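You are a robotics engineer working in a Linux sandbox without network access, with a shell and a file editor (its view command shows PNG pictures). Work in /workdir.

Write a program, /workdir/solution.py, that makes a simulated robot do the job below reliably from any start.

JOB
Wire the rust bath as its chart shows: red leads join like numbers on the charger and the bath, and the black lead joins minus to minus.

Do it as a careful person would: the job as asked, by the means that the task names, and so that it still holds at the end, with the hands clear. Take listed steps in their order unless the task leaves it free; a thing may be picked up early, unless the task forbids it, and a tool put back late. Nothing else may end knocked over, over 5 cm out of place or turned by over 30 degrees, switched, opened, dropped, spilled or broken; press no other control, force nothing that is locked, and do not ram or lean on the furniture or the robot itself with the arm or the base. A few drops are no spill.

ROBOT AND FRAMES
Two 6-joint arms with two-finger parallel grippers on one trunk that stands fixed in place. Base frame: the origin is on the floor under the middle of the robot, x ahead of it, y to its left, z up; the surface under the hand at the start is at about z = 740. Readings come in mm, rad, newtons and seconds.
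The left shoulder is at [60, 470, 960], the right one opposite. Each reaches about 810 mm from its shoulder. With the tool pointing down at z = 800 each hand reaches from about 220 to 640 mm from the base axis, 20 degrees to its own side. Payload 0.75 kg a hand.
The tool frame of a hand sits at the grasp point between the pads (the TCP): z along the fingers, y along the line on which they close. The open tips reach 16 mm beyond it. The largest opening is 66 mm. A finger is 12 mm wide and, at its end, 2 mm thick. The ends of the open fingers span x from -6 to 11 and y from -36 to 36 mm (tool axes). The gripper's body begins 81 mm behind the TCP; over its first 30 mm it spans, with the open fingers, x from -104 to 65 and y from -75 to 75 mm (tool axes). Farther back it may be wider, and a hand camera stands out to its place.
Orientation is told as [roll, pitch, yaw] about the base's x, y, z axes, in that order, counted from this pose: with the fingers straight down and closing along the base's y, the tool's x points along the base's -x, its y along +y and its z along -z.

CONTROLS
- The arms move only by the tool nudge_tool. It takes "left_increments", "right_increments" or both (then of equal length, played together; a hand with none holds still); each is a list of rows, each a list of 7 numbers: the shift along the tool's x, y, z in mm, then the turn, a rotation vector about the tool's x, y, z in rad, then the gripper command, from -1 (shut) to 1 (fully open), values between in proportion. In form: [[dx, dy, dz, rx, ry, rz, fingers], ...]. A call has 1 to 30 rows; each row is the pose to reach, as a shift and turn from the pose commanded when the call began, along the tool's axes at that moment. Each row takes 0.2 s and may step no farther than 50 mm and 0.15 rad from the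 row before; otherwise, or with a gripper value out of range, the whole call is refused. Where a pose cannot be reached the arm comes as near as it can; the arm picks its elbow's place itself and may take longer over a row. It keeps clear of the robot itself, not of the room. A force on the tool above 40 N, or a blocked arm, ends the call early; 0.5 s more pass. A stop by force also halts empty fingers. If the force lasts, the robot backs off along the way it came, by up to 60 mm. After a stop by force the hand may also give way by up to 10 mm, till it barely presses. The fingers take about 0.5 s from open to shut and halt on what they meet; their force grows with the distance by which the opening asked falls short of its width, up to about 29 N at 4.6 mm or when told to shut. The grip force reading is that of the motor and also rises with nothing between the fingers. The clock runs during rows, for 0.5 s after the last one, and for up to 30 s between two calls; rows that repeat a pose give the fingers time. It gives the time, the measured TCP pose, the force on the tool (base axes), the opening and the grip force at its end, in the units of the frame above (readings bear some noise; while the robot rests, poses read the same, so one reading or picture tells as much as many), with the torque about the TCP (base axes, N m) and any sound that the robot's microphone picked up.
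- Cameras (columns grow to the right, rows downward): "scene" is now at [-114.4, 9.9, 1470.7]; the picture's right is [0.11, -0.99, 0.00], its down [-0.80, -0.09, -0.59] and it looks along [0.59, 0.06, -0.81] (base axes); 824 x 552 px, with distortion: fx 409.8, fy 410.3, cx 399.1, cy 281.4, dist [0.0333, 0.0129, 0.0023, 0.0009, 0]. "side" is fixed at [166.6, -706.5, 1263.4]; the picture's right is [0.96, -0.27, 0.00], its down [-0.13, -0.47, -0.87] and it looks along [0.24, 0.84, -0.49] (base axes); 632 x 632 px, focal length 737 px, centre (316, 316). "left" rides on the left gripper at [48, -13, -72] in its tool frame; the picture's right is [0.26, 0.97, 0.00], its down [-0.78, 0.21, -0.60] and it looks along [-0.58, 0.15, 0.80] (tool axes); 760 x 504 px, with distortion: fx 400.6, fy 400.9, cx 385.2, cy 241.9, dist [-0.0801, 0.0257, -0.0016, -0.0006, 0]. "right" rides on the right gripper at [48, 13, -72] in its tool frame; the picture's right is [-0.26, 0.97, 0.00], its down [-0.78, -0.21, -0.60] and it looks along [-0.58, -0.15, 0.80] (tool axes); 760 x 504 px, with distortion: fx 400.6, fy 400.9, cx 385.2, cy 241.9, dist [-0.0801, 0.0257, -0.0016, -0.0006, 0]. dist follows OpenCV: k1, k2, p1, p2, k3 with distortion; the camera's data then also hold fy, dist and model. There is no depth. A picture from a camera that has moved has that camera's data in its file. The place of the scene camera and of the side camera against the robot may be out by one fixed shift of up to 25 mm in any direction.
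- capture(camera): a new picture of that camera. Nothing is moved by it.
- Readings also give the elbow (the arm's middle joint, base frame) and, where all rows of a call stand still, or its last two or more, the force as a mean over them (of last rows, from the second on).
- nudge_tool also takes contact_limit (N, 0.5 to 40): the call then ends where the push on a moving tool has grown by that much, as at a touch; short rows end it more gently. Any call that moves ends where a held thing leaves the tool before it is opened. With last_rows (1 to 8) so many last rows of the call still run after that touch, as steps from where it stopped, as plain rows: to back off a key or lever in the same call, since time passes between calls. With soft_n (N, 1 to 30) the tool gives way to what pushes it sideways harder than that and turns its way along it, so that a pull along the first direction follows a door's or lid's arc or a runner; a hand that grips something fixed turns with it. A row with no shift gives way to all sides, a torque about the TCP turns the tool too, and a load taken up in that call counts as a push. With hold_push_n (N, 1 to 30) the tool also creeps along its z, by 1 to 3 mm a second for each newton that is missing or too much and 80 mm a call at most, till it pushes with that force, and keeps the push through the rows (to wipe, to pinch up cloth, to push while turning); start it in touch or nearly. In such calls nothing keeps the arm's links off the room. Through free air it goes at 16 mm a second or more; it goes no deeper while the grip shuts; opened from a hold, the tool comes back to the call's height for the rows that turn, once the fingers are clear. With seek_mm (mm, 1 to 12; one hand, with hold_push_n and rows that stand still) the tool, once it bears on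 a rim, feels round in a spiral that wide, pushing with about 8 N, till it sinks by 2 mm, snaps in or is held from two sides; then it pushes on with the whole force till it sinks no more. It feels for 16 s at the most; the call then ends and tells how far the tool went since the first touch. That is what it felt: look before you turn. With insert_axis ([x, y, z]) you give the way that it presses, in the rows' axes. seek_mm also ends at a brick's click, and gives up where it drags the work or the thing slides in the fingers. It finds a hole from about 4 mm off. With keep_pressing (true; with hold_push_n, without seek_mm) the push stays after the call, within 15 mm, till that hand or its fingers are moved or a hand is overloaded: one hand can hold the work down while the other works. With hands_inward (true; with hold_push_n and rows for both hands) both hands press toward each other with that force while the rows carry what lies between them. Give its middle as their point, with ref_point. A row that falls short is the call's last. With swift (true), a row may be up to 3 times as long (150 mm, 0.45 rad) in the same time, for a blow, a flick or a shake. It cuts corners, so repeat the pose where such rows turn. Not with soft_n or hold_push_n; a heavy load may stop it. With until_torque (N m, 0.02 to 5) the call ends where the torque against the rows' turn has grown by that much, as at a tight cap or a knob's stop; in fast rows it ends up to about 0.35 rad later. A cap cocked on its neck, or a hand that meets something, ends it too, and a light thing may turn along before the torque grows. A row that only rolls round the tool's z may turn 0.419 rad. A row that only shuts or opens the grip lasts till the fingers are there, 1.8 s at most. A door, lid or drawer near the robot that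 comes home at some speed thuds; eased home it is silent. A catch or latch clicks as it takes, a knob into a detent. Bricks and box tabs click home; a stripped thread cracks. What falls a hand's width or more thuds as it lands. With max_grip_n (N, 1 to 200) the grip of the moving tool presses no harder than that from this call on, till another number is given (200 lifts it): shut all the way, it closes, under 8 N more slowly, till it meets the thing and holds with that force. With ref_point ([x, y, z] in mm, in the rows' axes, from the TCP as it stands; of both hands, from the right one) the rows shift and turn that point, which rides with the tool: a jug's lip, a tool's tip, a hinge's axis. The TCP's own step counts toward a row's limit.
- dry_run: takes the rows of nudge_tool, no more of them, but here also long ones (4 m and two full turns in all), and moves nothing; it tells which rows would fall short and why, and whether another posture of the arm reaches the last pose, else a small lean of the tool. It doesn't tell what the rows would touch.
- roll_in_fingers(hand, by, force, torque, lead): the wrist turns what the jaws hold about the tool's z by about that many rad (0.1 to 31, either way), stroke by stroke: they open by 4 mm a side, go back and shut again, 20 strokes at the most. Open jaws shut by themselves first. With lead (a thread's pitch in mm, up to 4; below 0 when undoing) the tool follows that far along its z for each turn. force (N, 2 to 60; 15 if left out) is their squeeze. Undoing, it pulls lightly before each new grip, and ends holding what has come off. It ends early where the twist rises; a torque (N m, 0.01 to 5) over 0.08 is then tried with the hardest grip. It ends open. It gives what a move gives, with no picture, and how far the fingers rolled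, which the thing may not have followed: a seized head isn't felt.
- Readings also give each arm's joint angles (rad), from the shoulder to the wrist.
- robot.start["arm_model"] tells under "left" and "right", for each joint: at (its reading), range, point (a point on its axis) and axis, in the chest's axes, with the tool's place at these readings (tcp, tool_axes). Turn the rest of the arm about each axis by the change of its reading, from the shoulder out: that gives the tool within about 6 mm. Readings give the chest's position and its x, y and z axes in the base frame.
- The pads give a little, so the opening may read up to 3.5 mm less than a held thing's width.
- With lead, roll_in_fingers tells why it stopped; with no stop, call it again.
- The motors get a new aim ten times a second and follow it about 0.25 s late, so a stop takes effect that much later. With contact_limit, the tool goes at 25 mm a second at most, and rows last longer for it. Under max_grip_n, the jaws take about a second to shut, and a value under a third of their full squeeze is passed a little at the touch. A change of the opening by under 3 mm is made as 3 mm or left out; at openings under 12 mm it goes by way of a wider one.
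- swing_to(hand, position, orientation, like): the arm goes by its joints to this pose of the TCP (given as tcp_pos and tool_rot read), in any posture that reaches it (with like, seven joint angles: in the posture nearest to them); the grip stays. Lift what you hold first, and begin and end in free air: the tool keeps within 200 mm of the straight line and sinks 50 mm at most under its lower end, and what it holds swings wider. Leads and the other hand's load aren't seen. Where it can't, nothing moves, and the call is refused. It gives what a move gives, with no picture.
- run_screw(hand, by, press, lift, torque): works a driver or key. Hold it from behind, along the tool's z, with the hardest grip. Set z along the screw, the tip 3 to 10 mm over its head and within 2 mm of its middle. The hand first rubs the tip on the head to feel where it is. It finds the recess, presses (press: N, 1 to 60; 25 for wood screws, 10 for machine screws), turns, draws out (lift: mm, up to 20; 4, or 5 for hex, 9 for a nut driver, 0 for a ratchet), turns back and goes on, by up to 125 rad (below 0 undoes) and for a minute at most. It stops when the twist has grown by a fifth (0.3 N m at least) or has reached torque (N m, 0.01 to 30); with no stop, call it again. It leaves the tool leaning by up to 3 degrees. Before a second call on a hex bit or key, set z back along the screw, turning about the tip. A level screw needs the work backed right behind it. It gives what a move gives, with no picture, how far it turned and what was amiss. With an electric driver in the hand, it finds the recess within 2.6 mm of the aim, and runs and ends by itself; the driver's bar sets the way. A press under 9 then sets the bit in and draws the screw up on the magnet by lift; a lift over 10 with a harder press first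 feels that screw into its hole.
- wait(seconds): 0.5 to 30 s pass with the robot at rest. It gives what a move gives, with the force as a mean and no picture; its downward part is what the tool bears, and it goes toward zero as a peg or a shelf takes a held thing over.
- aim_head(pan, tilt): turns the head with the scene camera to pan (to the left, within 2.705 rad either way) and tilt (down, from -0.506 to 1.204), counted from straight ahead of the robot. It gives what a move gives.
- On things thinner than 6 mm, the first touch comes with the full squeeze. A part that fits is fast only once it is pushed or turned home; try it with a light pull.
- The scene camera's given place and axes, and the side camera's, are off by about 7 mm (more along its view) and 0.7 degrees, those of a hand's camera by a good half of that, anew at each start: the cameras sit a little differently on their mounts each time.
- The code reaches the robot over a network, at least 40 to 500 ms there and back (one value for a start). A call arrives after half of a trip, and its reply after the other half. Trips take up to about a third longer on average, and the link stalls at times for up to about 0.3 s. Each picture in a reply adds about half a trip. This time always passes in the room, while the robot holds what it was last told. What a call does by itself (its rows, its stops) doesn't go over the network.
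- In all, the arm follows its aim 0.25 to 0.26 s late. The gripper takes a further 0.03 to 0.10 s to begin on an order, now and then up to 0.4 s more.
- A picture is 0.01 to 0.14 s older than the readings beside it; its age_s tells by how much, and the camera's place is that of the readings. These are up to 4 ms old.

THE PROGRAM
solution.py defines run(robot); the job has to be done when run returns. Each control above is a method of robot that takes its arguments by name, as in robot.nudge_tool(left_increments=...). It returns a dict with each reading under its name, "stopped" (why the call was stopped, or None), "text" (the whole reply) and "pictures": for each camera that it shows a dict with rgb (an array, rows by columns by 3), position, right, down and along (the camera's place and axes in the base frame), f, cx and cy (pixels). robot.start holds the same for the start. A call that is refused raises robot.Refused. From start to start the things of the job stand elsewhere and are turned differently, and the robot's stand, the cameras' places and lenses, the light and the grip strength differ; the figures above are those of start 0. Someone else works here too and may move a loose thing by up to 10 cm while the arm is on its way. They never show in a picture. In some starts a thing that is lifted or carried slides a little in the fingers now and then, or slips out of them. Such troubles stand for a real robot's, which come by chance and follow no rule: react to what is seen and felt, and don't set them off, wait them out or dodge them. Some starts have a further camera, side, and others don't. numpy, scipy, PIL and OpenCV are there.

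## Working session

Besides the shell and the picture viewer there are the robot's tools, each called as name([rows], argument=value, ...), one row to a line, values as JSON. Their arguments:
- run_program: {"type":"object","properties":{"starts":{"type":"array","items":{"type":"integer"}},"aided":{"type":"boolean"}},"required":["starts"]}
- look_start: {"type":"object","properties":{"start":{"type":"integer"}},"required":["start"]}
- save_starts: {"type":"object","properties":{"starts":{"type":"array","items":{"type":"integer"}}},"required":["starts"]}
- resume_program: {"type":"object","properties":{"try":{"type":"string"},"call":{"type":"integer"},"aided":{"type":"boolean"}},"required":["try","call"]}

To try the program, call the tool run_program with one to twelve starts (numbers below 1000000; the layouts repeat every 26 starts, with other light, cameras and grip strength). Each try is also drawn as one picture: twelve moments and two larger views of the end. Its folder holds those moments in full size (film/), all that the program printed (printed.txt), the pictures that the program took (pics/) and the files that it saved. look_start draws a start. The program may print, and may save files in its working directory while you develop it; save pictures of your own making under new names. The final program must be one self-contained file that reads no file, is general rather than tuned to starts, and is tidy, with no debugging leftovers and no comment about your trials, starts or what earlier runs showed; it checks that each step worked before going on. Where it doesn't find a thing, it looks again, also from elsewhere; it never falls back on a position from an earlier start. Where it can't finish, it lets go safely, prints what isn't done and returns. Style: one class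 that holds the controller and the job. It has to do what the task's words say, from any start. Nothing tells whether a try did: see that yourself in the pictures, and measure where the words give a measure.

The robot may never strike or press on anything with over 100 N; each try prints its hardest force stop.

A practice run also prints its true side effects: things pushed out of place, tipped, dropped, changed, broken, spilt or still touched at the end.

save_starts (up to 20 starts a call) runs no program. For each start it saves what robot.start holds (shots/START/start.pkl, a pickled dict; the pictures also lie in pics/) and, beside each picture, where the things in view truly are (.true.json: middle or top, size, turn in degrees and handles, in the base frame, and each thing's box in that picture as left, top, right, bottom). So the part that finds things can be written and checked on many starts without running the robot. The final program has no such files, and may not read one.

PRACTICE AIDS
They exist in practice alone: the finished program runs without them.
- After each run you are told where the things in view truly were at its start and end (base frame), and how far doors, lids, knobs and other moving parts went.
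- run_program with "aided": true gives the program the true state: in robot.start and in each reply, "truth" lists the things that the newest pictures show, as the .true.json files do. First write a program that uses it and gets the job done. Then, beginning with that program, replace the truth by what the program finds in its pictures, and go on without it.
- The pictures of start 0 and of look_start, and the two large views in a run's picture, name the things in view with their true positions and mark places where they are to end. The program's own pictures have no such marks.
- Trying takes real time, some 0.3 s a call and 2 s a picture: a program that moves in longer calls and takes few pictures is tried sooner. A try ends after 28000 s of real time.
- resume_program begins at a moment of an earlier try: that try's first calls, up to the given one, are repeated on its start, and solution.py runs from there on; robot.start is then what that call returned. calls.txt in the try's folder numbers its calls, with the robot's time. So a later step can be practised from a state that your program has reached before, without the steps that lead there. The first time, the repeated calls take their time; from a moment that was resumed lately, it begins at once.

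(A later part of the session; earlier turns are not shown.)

```bash
cd /workdir && sed -n 520,1100p ctl.py
```

```text
        self.gauge(view)
        known = self.belief(hand, device)
        view.p, view.R = view.tcp + known.tilt @ (view.p - view.tcp), known.tilt @ view.R
        upright, fits = turn(UP * device.heading), []
        for span, lift in [(span, 0) for span in spans] + [(spans[-1], lift * min(1, spans[-1] / 15)) for lift in (7, -7)]:
            spread = np.repeat([10, .06], 3) * min(1, span / 25)
            fits.append(find_device(view, device, known.p + lift * UP, upright, span, 0.15 * (span > 20), spread, min(6., 1 + span / 5), view.tcp))
            if fits[-1].score > 0.45:
                break
        found = max(fits, key=lambda fit: fit.score)
        if found.score < 0.3 and found.discs[name] < 14:
            return False
        wrong = upright @ found.R.T
        p, tilt, fingers = view.tcp + wrong @ (found.p - view.tcp), wrong @ known.tilt, self.pose(hand)[1][:, 2]
        device.seen_by[hand] = Bag(p=p, tilt=tilt, wrist=p - device.p + 200 * (tilt @ fingers - fingers))
        self.held.hindered |= spans[-1] < 50 and cord_near(view, device, name, found.p, found.R)
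        return True

    def belief(self, hand, device):
        """Where a device stands by a hand's readings, and the turn that takes the read axes of its tool to the true ones."""
        return device.seen_by.get(hand) or Bag(p=device.p + self.offset[hand], tilt=np.eye(3))

    # ---------------------------------------------------------------- handling

    def home_in(self, hand, plug, style):
        """Brings the open fingers close over a lying plug by sight. Returns the plug as the hand sees it."""
        q, R, width = self.grasp(plug.p + self.offset[hand], plug.axis, *style)
        self.grip[hand] = 66.
        self.move(hand, q + UP * 150 - 30 * level(heading_of(q - self.shoulder[hand])), R)
        self.move(hand, q + UP * 90 + 30 * (style[0] - self.SLANT) * flat(R[:, 0]), R)
        seen = self.spot(hand, plug)
        self.grip[hand] = width
        for height in (40, 17, 17, 17):
            q, R, _ = self.grasp(seen.p, flat(seen.axis), *style)
            if self.ease(hand, q, R) < -0.2:
                raise Mishap("the plug lies turned out of reach")
            self.move(hand, q + UP * height, R, within=2.)
            view = self.look(hand)
            fits = lying_plugs(view, seen.p[2], allowed=lambda spots: np.linalg.norm(spots - seen.p, axis=1) < 30)
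            fits = [fit for fit in fits if fit.colour == plug.colour and np.linalg.norm(fit.p - seen.p) < 18 and fit.axis @ seen.axis > 0.7]
            seen = max(fits + [fit_resting(view, seen.p, seen.axis, plug.colour, 6.)], key=lambda fit: fit.edges)
            if seen.edges < 0.45:
                raise Mishap("the plug is no longer under the hand")
            q, R, _ = self.grasp(seen.p, flat(seen.axis), *style)
            if height < 20 and np.linalg.norm((q - self.pose(hand)[0])[:2]) < 2.5:
                break
        for other in SIDES:
            if other == hand or not self.offset[other].any():
                self.offset[other] = (seen.p - plug.p) * [1, 1, 0]
        return seen

    def close_on(self, hand, seen, along, style, shallow):
        """Feels for the table and closes on a plug so far from its middle; a shallow grip leaves the plug room to turn past
        the fingertips. Tells whether the fingers hold the plug and nothing else."""
        axis, usual = flat(seen.axis), 1.7 if seen.colour == RED else 4.8
        q, R, width = self.grasp(seen.p + along * axis, axis, *style)
        if along:
            self.move(hand, self.pose(hand)[0] + 16 * UP, R)
            self.move(hand, q + 17 * UP, R, within=2.)
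        contact = self.lower(hand, q, R, 6)
        if contact > 11:
            return False
        centre, pin = R.T @ (seen.p - q), R.T @ axis
        rise = 10.7 - centre[2] - (3 - centre[0]) * pin[2] / pin[0]
        self.creep(hand, *self.pose(hand), free=False)
        if shallow and rise > 1.5:
            for height in (12, 6, 3, 0):
                self.creep(hand, q + (np.clip(contact, usual - 1, usual + 1.5) + rise + height) * UP, R)
        self.set_grip(hand, 0.)
        if 11 < self.width(hand) < 16:
            return True
        self.set_grip(hand, width)
        return False

    def take(self, hand, plug, to_insert):
        """Takes a lying plug by the middle or, where something lies against it there, nearer to one of its ends."""
        _, style = self.best_grasp(hand, plug, to_insert)
        plug.tried.append((hand, style))
        seen = self.home_in(hand, plug, style)
        plug.stirred = plug.mate.stirred = True
        if not any(self.close_on(hand, seen, along, style, to_insert and style[0] > self.SLANT and not along) for along in (0, 7, -6)):
            raise Mishap("the fingers did not close on the plug")
        q, R = self.pose(hand)
        self.held = Bag(hand=hand, plug=plug, p=R.T @ (seen.p - q) * [1, 0, 1], axis=unit(R.T @ seen.axis * [1, 0, 1]), style=style,
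                        stands=None, home=False, hindered=False)
        self.lift(q + UP * 85 - 15 * flat(seen.axis))
        plug.tried = []

    def hover(self, p, axis, style, height):
        """Brings the held plug so high over a spot of the table. Returns the pose in which it would lie there."""
        hand = self.held.hand
        q, R, _ = self.grasp(p + self.offset[hand], axis, *style)
        here = self.pose(hand)[0]
        if here[2] > q[2] + 120:
            self.move(hand, np.r_[q[:2] - 30 * unit(q[:2] - self.shoulder[hand][:2]), min(here[2], 930)], R)
        self.move(hand, q + UP * 70 - 20 * axis, R)
        self.move(hand, q + UP * height, R, within=4.)
        return q, R

    def lay(self, p, axis, doubt):
        held, hand = self.held, self.held.hand
        q, R = self.hover(p, axis, (held.style[0], 0, held.style[2]), doubt + 13)
        self.lower(hand, q, R, doubt)
        held.plug.p, held.plug.axis = p, axis
        held.plug.laid.append((p, axis))
        self.held = None
        self.set_grip(hand, 30.)
        self.move(hand, self.pose(hand)[0] + UP * 60, R)

    def excess(self, held):
        """How much flatter than suits its camera the hand has to be for the held plug to stand upright."""
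        return max(np.arctan2(held.axis[0], held.axis[2]) - self.GRAZING, 0)

    def misfit(self):
        """How far the held plug is from its slant, and from its place along its own axis, for plugging; up to 1 will do."""
        slant = np.arctan2(self.held.axis[0], self.held.axis[2])
        along = self.held.p @ [np.sin(self.SLANT), 0, np.cos(self.SLANT)]
        return abs(slant - self.GRAZING) / 0.31, abs(along - 11) / 7

    def trim(self, device, name):
        """Gives the held plug its slant for plugging: pressed flat on the table in a light grip, it turns between the pads."""
        held, hand = self.held, self.held.hand
        for enough in (0.09, 0.16):
            cramped = self.excess(held) > 0.02 and self.best_heading(hand, device, name)[0] < 0.15
            if self.misfit()[1] > 1.3 or not (cramped or self.excess(held) > enough):
                break
            held.style = (self.TRIM, 0, False)
            _, p, axis = self.better_place(held.plug, None, {hand: (1, held.style)})
            held.plug.laid.append((p, axis))
            q, R = self.hover(p, axis, held.style, 30)
            self.set_grip(hand, 0., 5.)
            self.lower(hand, q, R, 11)
            self.bear(hand, R, 9.)
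            self.creep(hand, *self.pose(hand), free=False)
            held.axis = unit(held.axis + 2 * R.T @ axis)
            self.set_grip(hand, 0.)
            self.lift(self.pose(hand)[0] + UP * 70)
        if max(self.misfit()) > 1:
            raise Mishap("the plug does not take its place in the fingers")

    def rake(self, plug):
        """Draws a plug out with the fingertips from where it lies too close to something to be gripped."""
        ways = []
        for heading in heading_of(plug.axis) + np.array([1.1, 1.57, 2.04, -1.1, -1.57, -2.04]):
            out = -level(heading)
            gain, far = max((min(0.5, max(self.best_grasp(hand, plug, False, (plug.p + far * out, plug.axis))[0] for hand in SIDES)) - far / 400, far)
                            for far in (20, 35, 50, 70))
            if gain <= 0:
                continue
            for hand in SIDES:
                for lean, beyond in zip(*grid((0.15, 0.3, 0.45, 0.6), (16, 11, 6))):
                    R = tool_axes(heading, lean)
                    grasp = -beyond * out - 7 * UP - R @ CORNER
                    ease = min(self.ease(hand, plug.p + self.offset[hand] + grasp + more, R) for more in (0, far * out, 60 * (out + UP)))
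                    merit = min(1, ease, (self.room(hand, plug.p + grasp, R, 12, plug) + 1) / 5)
                    ways.append((merit * (gain + beyond / 16 - 0.4 * lean + 0.2 * abs(np.cross(out, plug.axis)[2])), hand, grasp, R, out, far + beyond - 7))
        merit, hand, grasp, R, out, far = max(ways, key=lambda way: way[0], default=(0,) * 6)
        if merit <= 0:
            raise Mishap("the plug is out of the hands' reach")
        for height in (130, 60):
            self.move(hand, plug.p + self.offset[hand] + grasp + 60 * out + height * UP, R, within=8.)
        q = self.spot(hand, plug).p * [1, 1, 0] + plug.p[2] * UP + grasp
        self.grip[hand] = 12.
        self.move(hand, q + 26 * UP, R, within=2.)
        q = q + (self.lower(hand, q, R, 12) + 1) * UP
        plug.stirred = True
        for part in np.linspace(0, far, int(far / 12) + 2)[1:]:
            self.creep(hand, q + part * out, R)
        self.move(hand, q + far * out + 70 * UP, R)
        plug.p, plug.tried = plug.p + (far - 7) * out, []

    def aim(self, device, name, heading, back=0., aside=0., up=0., lean=0.):
        """The pose to ask of the holding hand so that the pin truly stands at these offsets from a socket."""
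        if max(self.misfit()) > 1.4:
            raise Mishap("the plug has turned in the fingers")
        held, known = self.held, self.belief(self.held.hand, device)
        p, R = self.plugging_pose(held.hand, self.socket(device, name) + known.p - device.p, heading, held, back, aside, up, lean + self.excess(held))
        return p, known.tilt.T @ R

    def hoist(self, device, name, heading):
        """Lifts the plug high over a socket till its cord is nearly straight. The slack, which would trail under the plug,
        then settles beyond it."""
        hand, poses = self.held.hand, []
        for up, right, aside, lean in zip(*grid(np.arange(100, 351, 25), (0, 50, 100, 150), (0, -0.4, 0.4), (-0.3, 0, 0.3))):
            p, R = self.aim(device, name, heading + aside, 0, 0, up, lean)
            p = p + turn(UP * device.heading) @ [10, -right, 0]
            slack = self.slack(p - self.offset[hand])
            if slack > 60 and self.ease(hand, p, R) > 0.3 and self.room(hand, p - self.offset[hand], R, 14) > 20:
                poses.append((slack + 0.3 * right + 30 * abs(aside) + 30 * abs(lean), p, R))
        if poses:
            self.move(hand, *min(poses, key=lambda pose: pose[0])[1:])
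            self.move(hand, *self.aim(device, name, heading, 0, 0, 120, 0.3))

    def approach(self, device, name, heading):
        """Brings the pin close to a socket by sight, and starts again from further off where it loses sight of it."""
        hand = self.held.hand
        lookouts = self.LOOKOUTS + [2.5 * max((self.held.p + TIP * self.held.axis)[0] - 30, 0), 0, 0, 0]
        while lookouts[0, 0] < 170 and self.ease(hand, *self.aim(device, name, heading, *lookouts[0])) < 0.4:
            lookouts[0] += (12, 0, -2, -0.02)
        p, R = self.aim(device, name, heading, *lookouts[0])
        before = [p + [-back, 0, -10] for back in (40, 20)]
        self.move(hand, next((q for q in before if self.ease(hand, q, R) > 0.3), p), R)
        if name in device.near:
            self.hoist(device, name, heading)
        for again in range(3):
            for offsets, within, spans in zip(lookouts, (12., 5., 2.5), ((110,), (18, 30), (6, 15))):
                self.move(hand, *self.aim(device, name, heading, *(offsets + again * np.array([12, -4, 3, 0]))), within=within)
                if not self.sight(hand, device, name, *spans):
                    break
            else:
                return
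            device.seen_by.pop(hand, None)
        raise Mishap(f"the {hand} hand does not see the {device.name}")

    def alight(self, device, name, heading, aside, drift=np.zeros(3)):
        """Sets the pin down lightly, so far beside a socket, allowing for the drift of the arm. Returns the pose aimed at."""
        hand = self.held.hand
        p, R = self.aim(device, name, heading, 0, aside)
        if self.pose(hand)[0][2] < p[2] + 5:
            self.creep(hand, np.r_[self.pose(hand)[0][:2], p[2] + 9], R)
        self.move(hand, p - drift + 9 * UP, R, within=2.5)
        self.lower(hand, p - drift, R, 2)
        return p, R

    def sweep(self, device, name, heading, way):
        """Runs the pin round a socket, one way (1) or the other (-1), to push any cord clear."""
        hand = self.held.hand
        for angle in way * np.radians(np.arange(0, 391, 30)):
            p, R = self.aim(device, name, heading, 10.5 * np.sin(angle), 10.5 * np.cos(angle))
            self.creep(hand, np.r_[p[:2], max(self.pose(hand)[0][2], p[2])], R, free=False, push=1.)
        self.held.hindered = False

    def sound(self, device, name, sunk=0.):
        """With the pin pressed on a device's top, or sunk so far into it, learns how far it is from the camera, which a
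        picture tells only roughly."""
        held, hand = self.held, self.held.hand
        self.sight(hand, device, name, 2, 6)
        (p, R), known = self.pose(hand), self.belief(hand, device)
        ball, R = held.p + (TIP - PIN) * held.axis, known.tilt @ R
        ray = unit(ball - self.mount[hand].p)
        further = (known.p[2] + PIN - sunk - (p + R @ ball)[2]) / (R @ ray)[2]
        held.hindered |= further > 5
        held.p = held.p + ray * np.clip(further, -6, 3) * (further <= 5)

    def touch(self, device, name, heading):
        """Sets the pin down beside the hole and sounds it there."""
        self.bear(self.held.hand, self.alight(device, name, heading, 6.5)[1], 3.5)
        self.sound(device, name)

    def pivot(self, angle):
        """Steepens the hand by angle about the tip of the pin, which it keeps lightly pressed down."""
        hand, tip = self.held.hand, self.held.p + TIP * self.held.axis
        R, steps = self.pose(hand)[1], int(abs(angle) / 0.07 + 0.7)
        for step in range(steps):
            (p, Q), goal = self.pose(hand), turn(R[:, 1] * angle * (step + 1) / steps) @ R
            self.creep(hand, p + (Q - goal) @ tip, goal, free=False, push=4.)

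    def press(self, rim):
        """Pushes the held plug down ever harder from where its pin has come to rest, twisting it to and fro once it is in the
        hole, and easing off if the hand wanders; rim is the height of the hole's rim. Returns the depth of the pin."""
< truncated lines 261-268 >
... = at if depth < 5 else line
            Q = turn(UP * 0.07 * side * (depth > 5 and not home)) @ R
            self.creep(hand, np.r_[line[:2], at[2]] - Q @ tip, Q, free=False, push=force)
            at = self.pose(hand)[0] + self.pose(hand)[1] @ tip
            force += 2.5 * (rim - at[2] < depth + 1.5 and not held.home)
            depth = rim - at[2]
            if depth > 8:
                held.stands = (np.r_[line[:2], rim + TIP - 11.5], steep)
            if (home or force > (21 if depth > 3.5 else 10) or np.linalg.norm(self.last[hand + "_force"]) > 34
                    or np.linalg.norm((at - line)[:2]) > 6 or depth > 19):
                break
        self.creep(hand, *self.pose(hand), free=False)
        depth = rim - (self.pose(hand)[0] + self.pose(hand)[1] @ tip)[2]
        if depth < 6.5:
            held.stands = None
        return depth

    def shove(self):
        """Pushes a plug that stands in its socket home with the fingertips on its shoulder, for it would slide between the pads.
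        A side load jams the pin, so the hand works off the one that it feels, and then rocks about that."""
        held, hand = self.held, self.held.hand
        centre, R = held.stands
        ahead, left, drag = flat(R[:, 2]), np.cross(UP, flat(R[:, 2])), np.zeros(3)
        self.set_grip(hand, 22.)
        self.move(hand, centre + (BODY + 4.5) * UP + 3 * ahead - R @ CORNER, R, within=1.5)
        self.set_grip(hand, 0., 5.)
        line = self.pose(hand)[0]
        for push, forth, aside in self.SHOVES:
            force, home = np.array(self.last[hand + "_force"]), held.home
            if np.linalg.norm(force) > 37 or np.linalg.norm((self.pose(hand)[0] - line)[:2]) > 6:
                break
            drag = np.clip(drag + (push > 10) * 0.7 * (force * [1, 1, 0] + forth * ahead + aside * left), -14, 14)
            self.creep(hand, np.r_[line[:2], self.pose(hand)[0][2]], R, free=False, push=push, drag=drag)
            if home:
                break
        self.creep(hand, *self.pose(hand), free=False)

    def pull_out(self):
        """Lifts the held plug off a device, twisting it out of the socket if need be. Tells whether it came; if it sticks,
        the hand only lifts the device a little, and sinks again as it eases off."""
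        held, hand = self.held, self.held.hand
        if held.stands:
            centre, R = held.stands
            self.set_grip(hand, 22.)
            self.move(hand, centre - R @ self.SEAT, R, within=1.5)
            held.p = self.SEAT
            self.set_grip(hand, 0.)
        start, R = self.pose(hand)
        for i, pull in enumerate(range(2, 28, 3)):
            Q = turn(UP * 0.07 * (-1) ** i) @ R
            self.creep(hand, np.r_[start[:2], self.pose(hand)[0][2] + 4] + (R - Q) @ held.p, Q, free=False, push=-pull)
            if self.pose(hand)[0][2] > start[2] + 18:
                break
        self.creep(hand, self.pose(hand)[0], R, free=False)
        if held.stands and self.pose(hand)[0][2] < start[2] + 7:
            return False
        held.stands, held.home = None, False
        return True

    def find_hole(self, device, name, heading, drift):
        """Sets the pin on a socket and presses it in; after a miss it tries once more. Adds what it learns to drift."""
        held, hand = self.held, self.held.hand
        for again in (True, False):
            p, R = self.alight(device, name, heading, 0, drift)
            drift += 0.5 * np.clip(self.pose(hand)[0] - p, -2.5, 2.5) * [1, 1, 0]
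            depth = self.press((p + R @ (held.p + TIP * held.axis))[2])
            if depth > 3.5 or held.home:
                return
            if again:
                self.pivot(self.excess(held))
                self.sound(device, name, max(depth - 0.4, 0))

    def plug_in(self, device, name, heading):
        """From close before a socket, tries twice to get the held plug home in it. Tells whether the plug stays there."""
        held, hand, drift = self.held, self.held.hand, np.zeros(3)
        for way in (1, -1):
            self.touch(device, name, heading)
            if held.hindered:
                self.sweep(device, name, heading, way)
                self.touch(device, name, heading)
            self.find_hole(device, name, heading, drift)
            if held.stands and not held.home:
                self.shove()
            if held.home:
                return True
            held.hindered |= held.stands is not None or way < 0
            if not self.pull_out():
                self.shove()
                return True
            self.gauge(self.look(hand), anew=True)
        return False

    def face(self, device, name):
        """Brings the pin close before a socket, and comes again from another side if the arm turns out to be at its limit
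        there. Returns the heading."""
        hand = self.held.hand
        for least in (-0.3, 0, 0):
            merit, heading = self.best_heading(hand, device, name)
            if merit < least:
                break
            self.approach(device, name, heading)
            if self.heading_merit(hand, device, name, heading) > np.clip(self.best_heading(hand, device, name)[0] - 0.1, 0, 0.15):
                return heading
            self.move(hand, *self.aim(device, name, heading, *self.LOOKOUTS[0]))
        raise Mishap(f"the {hand} hand can't get at the socket")

    def insert(self, device, name):
        """Plugs the held plug into a socket, from a second side if the first will not do, and lets go of it."""
        held, hand = self.held, self.held.hand
        try:
            for again in (True, False):
                heading = self.face(device, name)
                if self.plug_in(device, name, heading):
                    break
                device.balked[name].append(heading - device.heading)
                if not again:
                    raise Mishap("the plug does not go home")
                self.move(hand, *self.aim(device, name, heading, *self.LOOKOUTS[0]))
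        except Mishap:
            if not held.home:
                self.failed[hand, device.name, name] += 1
                raise
            self.creep(hand, *self.pose(hand), free=False)
        self.held = None
        held.plug.socket, held.plug.home, device.filled[name] = (device, name), held.home, held.plug
        self.set_grip(hand, 26.)
        p, R = self.pose(hand)
        self.move(hand, p - 28 * level(heading) + 16 * UP, R)
        self.move(hand, p - 70 * level(heading) + 90 * UP, R)

    # ---------------------------------------------------------------- the job

    def free_places(self, plug, anchor):
        """Spots and directions on the table where a plug may be laid, with their costs, the best first; anchor is the socket
        of the lead's other end."""
        busy = np.maximum(cord_map(self.scene, RED), cord_map(self.scene, DARK)) > 0.7
        busy &= box_distance(CELLS, plug.p - 4 * plug.axis, heading_of(plug.axis), [40, 16, 99]) > 0
        gap = CELL * cv2.distanceTransform((~busy).astype(np.uint8), cv2.DIST_L2, 5)
        solid = np.min([box_distance(CELLS, device.p, device.heading, [*device.half, 200]) for device in self.devices], 0)
        spots = CELLS[::3, ::3][(self.table & (gap > 5) & (solid > 14))[::3, ::3]] * [1, 1, 0] + LYING * UP
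        spots = spots[self.open_table(self.scene.p, spots, 14)]
        index, heading = grid(np.arange(len(spots)), np.radians(np.arange(0, 360, 12)))
        spots, axes = spots[index], np.c_[np.cos(heading), np.sin(heading), 0 * heading]
        cost = np.linalg.norm(spots - plug.p, axis=1) / 250 + 0.7 * (1 - axes @ plug.axis)
        for s, t, need in ((-20, 0, 7), (-10, 0, 11), (0, 0, 11), (10, 0, 11), (20, 0, 5), (28, 0, 5), (2, 16, 7), (2, -16, 7)):
            cells = cell_of(spots + s * axes + t * np.cross(UP, axes))
            cost += 0.6 * np.maximum(1 - gap[cells] / need, 0) + 9 * (solid[cells] < need + 2)
        rear = spots - 24 * axes
        for p, axis in plug.laid:
            cost += 0.7 * np.exp(-np.linalg.norm(spots - p, axis=1) / 30 - 2 * (1 - axes @ axis))
        if anchor is not None:
            span = np.linalg.norm((rear - anchor)[:, :2], axis=1)
            cost += np.maximum(span - SLACK, 0) / 50 + 9 * (span > SLACK + 70)
        if plug.mate.socket is None:
            cost += np.maximum(np.linalg.norm(rear - plug.mate.p, axis=1) - (CORD - 30), 0) / 70
        return [(spots[i], axes[i], cost[i]) for i in np.argsort(cost)[:6000]]

    def better_place(self, plug, taker, ways, anchor=None):
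        """One of the hands in ways (each with its best grasp), and a place to which it can move a plug so that the hand
        named taker, if any, can take it for plugging, even if the cord turns it somewhat."""
        best = (np.inf,)
        for p, axis, cost in self.free_places(plug, self.socket(*plug.mate.socket) if plug.mate.socket else anchor):
            if cost > best[0]:
                break
            for hand, (own, (slant, _, flip)) in ways.items():
                merit = self.grasp_merit(hand, plug, p, axis, (slant, 0, flip)) if own > 0 else 0
                if taker and merit > 0.2:
                    merit = min(merit + 0.3, max(self.sure_merit(taker, plug, p, axis, slant, 0.4) for slant in (UPRIGHT, 1.25)))
                if merit > 0.2:
                    best = min(best, (cost + 1.5 * (1 - merit) + 1 - own, hand, p, axis), key=lambda way: way[0])
        if len(best) == 1:
            raise Mishap("there is no way to move the plug to a better place")
        return best[1:]

    def graspable(self, plug):
        return max(self.best_grasp(hand, plug, False)[0] for hand in SIDES) > 0.05

    def shift(self, plug, taker, anchor=None):
        if not self.graspable(plug):
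            return self.rake(plug)
        hand, p, axis = self.better_place(plug, taker, {hand: self.best_grasp(hand, plug, False) for hand in SIDES}, anchor)
        self.take(hand, plug, False)
        self.lay(p, axis, 12)

    def put_back(self):
        """After a mishap, lays down the plug that a hand still holds."""
        held, hand = self.held, self.held.hand
        start, R = self.pose(hand)
        if start[2] < 940:
            if not self.pull_out():
                return
            self.move(hand, np.r_[start[:2] - 30 * unit(start[:2] - self.shoulder[hand][:2]), min(start[2] + 90, 970)], R)
        self.lay(*self.better_place(held.plug, hand, {hand: (1, held.style)})[1:], 28)

    def way(self, plug, device, name):
        """The cost of putting a plug into a socket, the hand that does it, and whether it can take the plug as it lies."""
        ways = []
        for hand in SIDES:
            reach = self.best_heading(hand, device, name)[0]
            take = self.best_grasp(hand, plug, True)[0]
            cost = 2 * (1 - reach) + 50 * (reach <= 0.1) + 1.5 * self.failed[hand, device.name, name]
            ways.append((cost + (1 - take if take > 0.15 else 3), hand, take > 0.15))
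        return min(ways)

    def whole_leads(self, name):
        """The plugs of the known leads that are not yet spoken for and have the colour for these sockets."""
        return [plug for plug in self.plugs if plug.colour == (DARK if name == "minus" else RED)
                and plug.mate and not any(end is plug or end is plug.mate for end in self.leads.values())]

    def choose_plug(self, device, name):
        """The plug for a socket. Like-named sockets get the farthest loose lead of their colour, and each its nearer end."""
        if name not in self.leads:
            if not self.whole_leads(name):
                self.search(np.array([200, self.devices[0].p[1] + 130, LYING]), lambda: self.whole_leads(name))
            self.leads[name] = max(self.whole_leads(name), key=lambda plug: plug.p[0] + plug.mate.p[0])
        ends = [plug for plug in (self.leads[name], self.leads[name].mate) if plug.socket is None]
        return max(ends, key=lambda plug: plug.p[1] if device is self.devices[0] else -plug.p[1])

    def dragged_well(self, plug, socket):
        """Whether a plug stays clear of the devices when its other end drags it toward a socket."""
        away = (plug.p - socket) * [1, 1, 0]
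        pull = np.linalg.norm(away) - TRAIL
        return pull < 25 or all(box_distance(plug.p - pull * unit(away), device.p, device.heading, [*device.half, 200]) > 27 for device in self.devices)

    def advance(self, device, name):
        """Takes the next step toward filling a socket: plugs its plug in, or lays one end of its lead ready."""
        plug = self.choose_plug(device, name)
        if not plug.seen:
            plug.stirred = True
            self.search(plug.p, lambda: plug.seen)
        mate, socket = plug.mate, self.socket(device, name)
        _, hand, ready = self.way(plug, device, name)
        if not ready:
            self.shift(plug, hand)
        elif mate.seen and len(mate.tried + mate.laid) < 2 and not self.dragged_well(mate, socket):
            self.shift(mate, self.way(mate, self.devices[device is self.devices[0]], name)[1], socket)
        else:
            self.take(hand, plug, True)
            self.trim(device, name)
            self.insert(device, name)

    def recover(self):
        """Leaves both hands empty."""
        for _ in range(2):
            try:
                if self.held:
                    self.put_back()
            except Mishap as mishap:
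                print(mishap)
        self.held = None
        for hand in SIDES:
            if self.grip[hand] < 20:
                try:
                    self.set_grip(hand, 30.)
                except Mishap as mishap:
                    print(mishap)

    def sockets(self):
        return [(device, name) for device, names in zip(self.devices, (self.CHARGER_ORDER, self.BATH_ORDER)) for name in names]

    def run(self):
        """Fills the sockets in their order; one that keeps failing is put off."""
        steps, mishaps = Counter(), 0
        while mishaps < 40:
            try:
                self.survey()
                due = [(device, name) for device, name in self.sockets() if name not in device.filled and steps[device.name, name] < 14]
                if not due:
                    break
                device, name = min(due, key=lambda socket: len(socket[0].balked[socket[1]]) // 4)
                steps[device.name, name] += 1
                self.advance(device, name)
            except Mishap as mishap:
                print(f"mishap: {mishap}")
                mishaps += 1
                self.recover()
        undone = ", ".join(f"{name} of the {device.name} {'did not snap home' if name in device.filled else 'is empty'}"
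                           for device, name in self.sockets() if not (name in device.filled and device.filled[name].home))
        print(f"not wired: {undone}" if undone else "all five leads are plugged in")


def run(robot):
    Wiring(robot).run()
```

```bash
cd /workdir && sed -n 265,293p ctl.py; echo ......; sed -n 778,790p ctl.py; cat geo.py; cat debug.py; cat edit.py
```

```text
        """The merit of a grasp for plugging that still holds if the plug lies turned by swing, either way."""
        merit = 1.
        for angle in (0, swing, -swing):
            if merit > 0:
                merit = min(merit, self.grasp_merit(hand, plug, p, turn(UP * angle) @ axis, (slant, 0, False)))
        return merit

    def best_grasp(self, hand, plug, to_insert, at=None):
        """The best way for a hand to take a plug, as it lies or at another pose, as (merit, style); merit is below 0 if
        there is none. Ways that have failed count less."""
        p, axis = at or (plug.p, plug.axis)
        ways = [(self.grasp_merit(hand, plug, p, axis, style) * (0.85 - 1.5 * abs(roll) - 0.7 * (UPRIGHT - slant)), style)
                for slant in (UPRIGHT, 1.25) for roll in (0, -0.13, 0.13, -0.24, 0.24, -0.33, 0.33)
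                for style in [(slant, roll, False), (slant, roll, True)][:2 - to_insert]]
        if to_insert:
            ways.append((self.sure_merit(hand, plug, p, axis, self.SLANT, 0.12), (self.SLANT, 0, False)))
        return max((merit * 0.4 ** plug.tried.count((hand, style)), style) for merit, style in ways)

    def plugging_pose(self, hand, socket, heading, held, back=0., aside=0., up=0., lean=0.):
        """The pose that holds the tip of the pin so far before a socket, to the hand's own side of it and above it."""
        R, left = tool_axes(heading, self.SLANT), np.cross(UP, level(heading))
        R = turn(left * lean) @ aligning(R @ held.axis, -UP) @ R
        return socket - back * level(heading) + aside * SIDES[hand] * left + up * UP - R @ (held.p + TIP * held.axis), R

    def heading_merit(self, hand, device, name, heading):
        """How well a hand can plug into a socket while it faces heading: up to 1, and below 0 if it can't."""
        held = self.held or Bag(p=np.array([4., 0, 12]), axis=np.array([np.sin(self.GRAZING), 0, np.cos(self.GRAZING)]))
        socket, lean = self.socket(device, name), self.excess(held)
        stages = [(0, 0, -16, 0), (0, 6, 0, lean), (28, 0, 0, lean), *(self.LOOKOUTS[1:] + [0, 0, 0, lean])]
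......
        """Pushes the held plug down ever harder from where its pin has come to rest, twisting it to and fro once it is in the
        hole, and easing off if the hand wanders; rim is the height of the hole's rim. Returns the depth of the pin."""
        held, hand, force = self.held, self.held.hand, 5.
        tip, steep = held.p + TIP * held.axis, self.pose(hand)[1]
        self.pivot(-self.excess(held))
        p, R = self.pose(hand)
        line = at = p + R @ tip
        for side in (1, -1) * 12:
            depth, home = rim - at[2], held.home
            line = at if depth < 5 else line
            Q = turn(UP * 0.07 * side * (depth > 5 and not home)) @ R
            self.creep(hand, np.r_[line[:2], at[2]] - Q @ tip, Q, free=False, push=force)
            at = self.pose(hand)[0] + self.pose(hand)[1] @ tip
SIDES = {"left": 1, "right": -1}
STRAIGHT_DOWN = np.diag([-1., 1., -1.])
TABLE = 740.
LYING = TABLE + 7.5
CORD = 490.
SLACK = 350.
TRAIL = 385.
UPRIGHT = np.pi / 2
CORNER = np.array([8.3, 0, 15])
JOINTS = (0, 1, 3, 4, 5, 6)
PLAY = np.radians([0.16, 0.8, 0.34, 0.05, 0.2, 0.05])
STIFFNESS = 1000 * np.array([150., 230, 260, 57, 87, 10])


def tool_axes(heading, lean=0., roll=0.):
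    """A tool that faces heading, with its fingers leaning that way and rolled about that direction."""
    return Rotation.from_euler("ZXY", [heading, roll, -lean]).as_matrix() @ STRAIGHT_DOWN


def level(heading):
    return np.array([np.cos(heading), np.sin(heading), 0.])


def heading_of(v):
    return np.arctan2(v[1], v[0])


def wrapped(angle):
    return (angle + np.pi) % (2 * np.pi) - np.pi


def aligning(a, b):
    """The least turn that takes the direction a to b."""
    return turn(unit(np.cross(a, b)) * np.arccos(np.clip(a @ b, -1, 1)))


def gripper_points(hand, width):
    """Points on the hull of the gripper in tool axes, and which of them lie on the fingers."""
    fingers = [(x, side * (width / 2 + 2 + 0.3 * (16 - z)), z) for side in (1, -1) for z in (15, 5, -8, -22, -36, -50, -62)
               for x in (min(8 + 0.3 * (16 - z), 28), max(-2 - 0.39 * (16 - z), -28))]
    body = np.vstack([np.stack(grid(*part), 1) for part in (
        ((-20, 0, 20), np.linspace(-75, 75, 13), [-73]), ((-32, 32), np.linspace(-75, 75, 7), [-100]),
        ((45, 65), np.array((-10, 0, 10)) - 16 * SIDES[hand], (-73, -93)),
        ((-65, -106), (-21, 0, 21), [-105]), ([-118], (-21, 0, 21), [-133]), ((-35, 35), (-35, 0, 35), (-140, -180, -220)))])
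    return np.vstack([fingers, body]), np.arange(len(fingers) + len(body)) < len(fingers)


def box_distance(points, centre, heading, half):
    d = np.abs((points - centre) @ turn(UP * heading)) - half
    return np.linalg.norm(np.maximum(d, 0), axis=-1) + np.minimum(d.max(-1), 0)


def twist_between(start, goal):
    return np.r_[goal[0] - start[0], turn_of(goal[1] @ start[1].T)]


def fit_held(view, p, axis, colour, search=False):
    """Fits a plug between the fingers, in tool axes: about the given pose, or after a search all round it."""
    across = np.array([0., 1, 0])
    away = np.cross(axis, across)
    if search:
        along, deep, pitch = grid(np.arange(-12, 13.), np.arange(-8, 9, 2.), np.arange(-.5, .51, .1))
        shifts, turns = p + along[:, None] * axis + deep[:, None] * away, turn(pitch[:, None] * across)
        best = edge_support(view, placed(plug_outline(view.p, p, axis, colour), -p, np.eye(3)), shifts, turns, 3.).argmax()
        p, axis = shifts[best], turns[best] @ axis
        away = unit(np.cross(axis, across))

    def pose(x):
        return p + x[0] * axis + x[1] * away + x[2] * across, turn(x[3] * across + x[4] * away) @ axis

    spread, reaches = ([4, 3, .5, .1, .02], [6, 3, 2, 2]) if search else ([.5, .2, .3, .003, .005], [3, 2])
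    fit = fit_outline(view, lambda x: plug_outline(view.p, *pose(x), colour), spread, reaches)
    p, axis = pose(fit.x)
    ends = fit.good[ENDS].mean()
    return Bag(p=p, axis=axis, ends=ends, match=(ends + fit.good.sum() / max(fit.shown.sum(), 30)) / 2)


# ======== development only ========
import time as _time, pickle as _pickle, traceback as _tb
from PIL import Image as _Image, ImageDraw as _Draw
np.set_printoptions(precision=1, suppress=True, linewidth=250)
_log = open("log.txt", "w"); _views = []; _S = Bag(depth=0, n=0, truth=None, w=None)
def L(*a): _log.write(" " * _S.depth + " ".join(str(x) for x in a) + "\n"); _log.flush()
def _s(v):
    if isinstance(v, Bag):
        if hasattr(v, "name"): return v.name
        if hasattr(v, "rgb"): return "view"
        if hasattr(v, "colour"): return "plug%s%s" % ("RGK"[v.colour], v.p[:2].round())
        return "bag"
    if isinstance(v, np.ndarray):
        if v.shape == (3, 3): return "R" + str(np.degrees(Rotation.from_matrix(v @ STRAIGHT_DOWN).as_euler("ZXY")).round())
        return str(v.round(2))
    if isinstance(v, (tuple, list)): return "(" + ",".join(_s(x) for x in v[:8]) + ")"
    if isinstance(v, float): return "%.2f" % v
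    return str(v)
def _flush():
    while _views:
        n, v, fits = _views.pop()
        im = _Image.fromarray((255 * (v.rgb / 255.) ** .8).astype(np.uint8)); d = _Draw.Draw(im)
        for f in fits:
            for p, g, s in zip(f.px, f.good, f.shown):
                if s: d.rectangle([p[0] - .5, p[1] - .5, p[0] + .5, p[1] + .5], fill=(0, 255, 0) if g > .4 else (255, 0, 255))
        im.save("o%03d.jpg" % n, quality=88)
def _rec(name, pick):
    f = globals()[name]
    def g(view, *a, **k):
        r = f(view, *a, **k)
        if _views: _views[-1][2].extend(pick(r))
        if name == "find_device" and len(a) > 7:
            with open("fits.pkl", "ab") as o: _pickle.dump(dict(n=_S.n, pic=_S.pic, p=view.p, R=view.R, tcp=view.tcp, hidden=np.packbits(view.hidden), dev=a[0].name, filled={n: p.colour for n, p in a[0].filled.items()}, args=a[1:], found=(r.p, r.R, r.score, r.discs)), o)
        if name == "find_device": L("  dev", a[0].name, r.p, np.degrees(turn_of(r.R @ a[2].T)), "d", r.p - a[1], "score %.2f" % r.score, [int(x) for x in r.discs.values()])
        if name == "fit_held": L("  held", "search" in k, "%.2f %.2f" % (2 * r.match - r.ends, r.ends), r.p, "slant %.1f" % np.degrees(np.arctan2(r.axis[0], r.axis[2])))
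        if name == "lying_plugs": L("  plugs", " ".join("%s%s%d/%d" % ("RGK"[p.colour], p.p.round().astype(int), p.paint * 100, p.edges * 100) for p in r if p.edges > .4))
        return r
    globals()[name] = g
_rec("find_device", lambda r: [r.fit]); _rec("lying_plugs", lambda r: [p.fit for p in r if p.edges > .45]); _rec("fit_held", lambda r: [r.fit])
_mv = make_view
def make_view(pic):
    _flush(); v = _mv(pic); _views.append((_S.n, v, [])); return v
class _Robot:
    def __init__(s, r): s.r = r; s.start = r.start; s.Refused = r.Refused
    def __getattr__(s, name):
        def f(**k):
            r = getattr(s.r, name)(**k); _S.n += 1
            if name == "capture":
                T = r.get("truth"); o = ""; pic = r["pictures"][k["camera"]]
                if k["camera"] == "scene": _S.scene = dict(pic, rgb=cv2.imencode(".png", pic["rgb"])[1])
                else: _S.pic = {a: b for a, b in pic.items() if a != "rgb"}
                if T and k["camera"] != "scene":
                    p = _S.w.pose(k["camera"])[0]; P = [t for t in T if "plug" in t["name"]]
                    if P: t = min(P, key=lambda t: np.linalg.norm(t["centre"] - p)); o = "true %s tilt %s yaw %s" % (t["centre"], t["tilt"], t["yaw"])
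                L("  #%d pic" % _S.n, k["camera"], o)
            elif name == "nudge_tool":
                h = "left" if "left_increments" in k else "right"; opt = {a: b for a, b in k.items() if "incr" not in a and a != "insert_axis"}
                extra = [l.replace("the commanded pose is now the measured one", "RB").replace(" tool went since the first touch", "").replace("the force on the tool changed", "touch")[:110] for l in r["text"].split("\n") if l and not l.startswith(("left_", "right_", "time", "chest", "head ", "left joints allow", "right joints allow"))]
                L("  #%d t%.0f" % (_S.n, r["time_s"]), h[0], len(k[h + "_increments"]), _S.goal, "->", np.array(r[h + "_tcp_pos"]), "F", np.array(r[h + "_force"]).round(), "w", r[h + "_grip_width"], opt or "", extra or "")
            return r
        return f
def _state(w):
    ix = lambda p: next((i for i, q in enumerate(w.plugs) if q is p), None)
    return dict(devices=[(d.p, d.heading, d.seen_by, {n: ix(p) for n, p in d.filled.items()}) for d in w.devices], offset=w.offset, table=w.table, mount=w.mount,
                plugs=[dict(vars(p), mate=ix(p.mate), socket=p.socket and (p.socket[0].name == "bath", p.socket[1])) for p in w.plugs], leads={n: ix(p) for n, p in w.leads.items()},
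                pic=_S.scene, last={k: v for k, v in w.last.items() if k not in ("pictures", "truth")})
def _trace(name):
    f = getattr(Wiring, name)
    def g(self, *a, **k):
        if name == "advance": _pickle.dump(_state(self), open("s%04d.pkl" % _S.n, "wb"))
        _S.w = self; L(name, *map(_s, a)); _S.depth += 1
        try:
            r = f(self, *a, **k)
            if name == "sound": L("= sounded", self.held.p, "hindered" * bool(self.held.hindered))
            elif name == "survey": L("= stands", " ".join("%s%s" % (d.name[0], n) for d in self.devices for n in d.filled), "loose", [_s(p) + "?" * (not p.seen) for p in self.plugs if not p.socket])
            elif r is not None: L("=", _s(r))
            if name == "take": L("mount", [(m.p - m.told_p, round(m.quality, 2)) for m in self.mount.values()], "offset", list(self.offset.values()))
            return r
        except Mishap as m:
            L("!!", m); raise
        finally: _S.depth -= 1
    setattr(Wiring, name, g)
for _n in "advance survey choose_plug take lay insert shift spot sound lower recover press search rake shove pull_out put_back sweep trim approach sight close_on touch pivot face hoist".split():
    if hasattr(Wiring, _n): _trace(_n)
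def _goal(name):
    f = getattr(Wiring, name)
    def g(self, hand, p, R, *a, **k):
        _S.goal = "%s%s%s" % (name[0], p, " F%d" % k["push"] if k.get("push") else ""); r = f(self, hand, p, R, *a, **k); _S.goal = ""; return r
    setattr(Wiring, name, g)
_S.goal = ""; _goal("move"); _goal("creep")
_print = print; LIMIT = 4; _S.mishaps = 0
class _Enough(Exception): pass
def print(*a):
    L(*a)
    if str(a[0]).startswith("mishap: "):
        _S.mishaps += 1
        if _S.mishaps > LIMIT: raise _Enough()
    if str(a[0]).startswith(("not wired", "all five")): _print(*a, "mishaps", _S.mishaps)
_sg = Wiring.set_grip
def _set_grip(self, hand, width, force=200.):
    if width == 26. and "truth" in self.robot.start: L("gap"); self.look(hand); L("= 0 ")
    _sg(self, hand, width, force)
Wiring.set_grip = _set_grip
def run(robot):
    try: Wiring(_Robot(robot)).run()
    except _Enough: _print("gave up")
    except Exception: L(_tb.format_exc()); _print(_tb.format_exc()[-300:])
    _flush()
import re
class Src:
    def __init__(s,f='ctl.py'): s.f=f; s.s=open(f).read()
    def put(s,name,new,after=None):
        m=re.search(r'^    def %s\(.*?(?=^    def |^    # ---|^\ndef run|\Z)'%(after or name),s.s,re.S|re.M)
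        assert m,name
        new=new.strip('\n')+'\n\n' if new else ''
        s.s=s.s[:m.end()]+new+s.s[m.end():] if after else s.s[:m.start()]+new+s.s[m.end():]
    def rep(s,a,b,n=1):
        assert s.s.count(a)>=1,a
        assert n==0 or s.s.count(a)==n,(s.s.count(a),a)
        s.s=s.s.replace(a,b)
    def save(s): open(s.f,'w').write(s.s)
```

```bash
cd /workdir && cat t36.py; cat t35.py; cat ev.py; ls
```

```text
from t8 import *
for n in range(26):
    w=world(n); c,b=w.devices; o='%2d'%n
    for k in ('1','2','minus','3','4'):
        for d in (c,b):
            w.held=None
            m,h,hand=max((*w.best_heading(h,d,k),h) for h in SIDES); o+=' %s%s:%s%.1f@%-3d'%(d.name[0],k[0],hand[0],m,np.degrees(h-d.heading))
            d.filled[k]=w.plugs[0]
    print(o.replace('0.','.'))
import re,glob,sys,numpy as np
rows=[]
for d in sorted(glob.glob('runs/043*')+glob.glob('runs/036*')):
    T=[l.strip() for l in open(d+'/log.txt')]
    for i,l in enumerate(T):
        if not l.startswith('insert'): continue
        j=next((j for j in range(i,len(T)) if T[j] in('survey','recover')),len(T))
        h=[x for x in T[max(0,i-8):i] if x.startswith('held')][-1]
        p=np.array([float(x) for x in re.search(r'\[(.*?)\]',h).group(1).split()]); s=np.radians(float(h.split()[-1])); n=np.array([-np.cos(s),0,np.sin(s)])
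        w=next((float(re.search(r' w (\S+)',x).group(1)) for x in T[i:j] if ' w ' in x),0)
        so=next((np.array([float(x) for x in re.search(r'\[(.*?)\]',x).group(1).split()]) for x in T[i:j] if x.startswith('= sounded')),p*np.nan)
        ev=''.join({'press':'p','shove':'s','sweep':'w','pull_out':'o','!!':'!'}.get(x.split()[0],'') for x in T[i:j] if x)
        rows.append(((np.array([-1.6,0,15])-p)@n,(np.array([-1.6,0,15])-so)@n,w,np.degrees(s),d[5:],l[7:],ev))
rows.sort()
for r in rows[:14]: print('%.1f %.1f w%.1f s%.0f'%r[:4],*r[4:])
print(len(rows),np.percentile([r[0] for r in rows],[10,50,90]))
print([(r[4][-2:],r[5],r[6]) for r in rows if 'w' in r[6] or '!' in r[6]])
import sys,glob,re
n=int(sys.argv[2]) if len(sys.argv)>2 else 25; a=int(sys.argv[3]) if len(sys.argv)>3 else 0
for d in sorted(glob.glob('runs/'+sys.argv[1]+'*')):
    print('==',d); out=[]; call=0; cur=''; last=''
    for l in open(d+'/log.txt'):
        m=re.match(r' *#(\d+)',l)
        if m: call=int(m.group(1))
        t=l.strip()
        if t.startswith('advance'):
            if cur: out.append(cur)
            cur='#%d %s:'%(call,t[8:]); last=''
        elif re.match(r'(take|insert|lay|search|shove|pull_out|put_back|rake|sweep)\b',t):
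            w=t.split(); 
            cur+=' '+(('T' if t.endswith('True') else 'pick')+w[1][0]+re.sub(r'[. ]+',' ',t[t.index('plug')+4:t.index(']')+1]).replace(' ]',']').replace('[ ','[') if w[0]=='take' else 'I'+w[1][0]+w[2]+'#%d'%call if w[0]=='insert' else w[0])
        elif t.startswith('press'): cur+=' p'
        elif 'heard: snap' in t: cur+=' SNAP'
        elif t.startswith('gap'): last='gap'
        elif last=='gap' and t.startswith('#') and 'true' in t: cur+=' z'+t.split(']')[0].split(',')[-1].strip()[:3]
        elif last=='gap' and t.startswith('= '): last=''
        elif t.startswith('!!') and t!=last: cur+=' !!#%d '%call+t[3:48]; last=t
        elif t.startswith('the plug is out'): cur+=' OUT:'+t[19:]
        elif t.startswith(('Traceback','not wired','all five')): cur+=' '+t
    out.append(cur); print('\n'.join(out[a:a+n]))
a0.txt
a1.txt
an1.py
an2.py
an3.py
an4.py
an5.py
an6.py
appr.pkl
base.py
build.py
cal_f.py
camlib.py
chk.py
cov.pkl
ctl.py
ctl_v1.py
ctl_v2.py
ctl_v3.py
ctl_v4.py
ctl_v5.py
ctl_v6.py
ctl_v7.py
ctl_v8.py
ctl_v8b.py
ctl_v9.py
dbg.py
debug.py
dev.py
dev_v7.py
dev_v8.py
devfits.pkl
dr.py
ds.py
e1.py
e10.py
e11.py
e2.py
e3.py
e4.py
e5.py
e6.py
e7.py
e8.py
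e9.py
ed1.py
ed10.py
ed11.py
ed12.py
ed2.py
ed3.py
ed4.py
ed5.py
ed6.py
ed7.py
ed8.py
ed9.py
edit.py
ev.py
geo.py
geo_v7.py
geo_v8.py
ins.py
kin.py
layouts.pkl
ld.py
lg.sh
lib.py
montage.py
mounts.pkl
ov.py
pics
pr.py
pr2.py
prep.py
pushes.py
rep.py
rs.py
rs2.py
runs
sc.py
sh.py
shots
showrun.py
solution.py
stands.pkl
start0
t0.py
t1.py
t10.py
t11.py
t12.py
t13.py
t14.py
t15.py
t16.py
t17.py
t18.py
t19.py
t2.py
t20.py
t21.py
t22.py
t23.py
t24.py
t25.py
t26.py
t27.py
t28.py
t3.py
t30.py
t31.py
t32.py
t33.py
t34.py
t35.py
t36.py
t4.py
t5.py
t6.py
t7.py
t8.py
t9.py
tk.py
tr.py
v
vis.py
vis_v7.py
vis_v8.py
worlds.pkl
x0.py
x1.py
x2.py
x3.py
x4.py
x5.py
xb.sh
y1.py
y2.py
y3.py
y4.py
```

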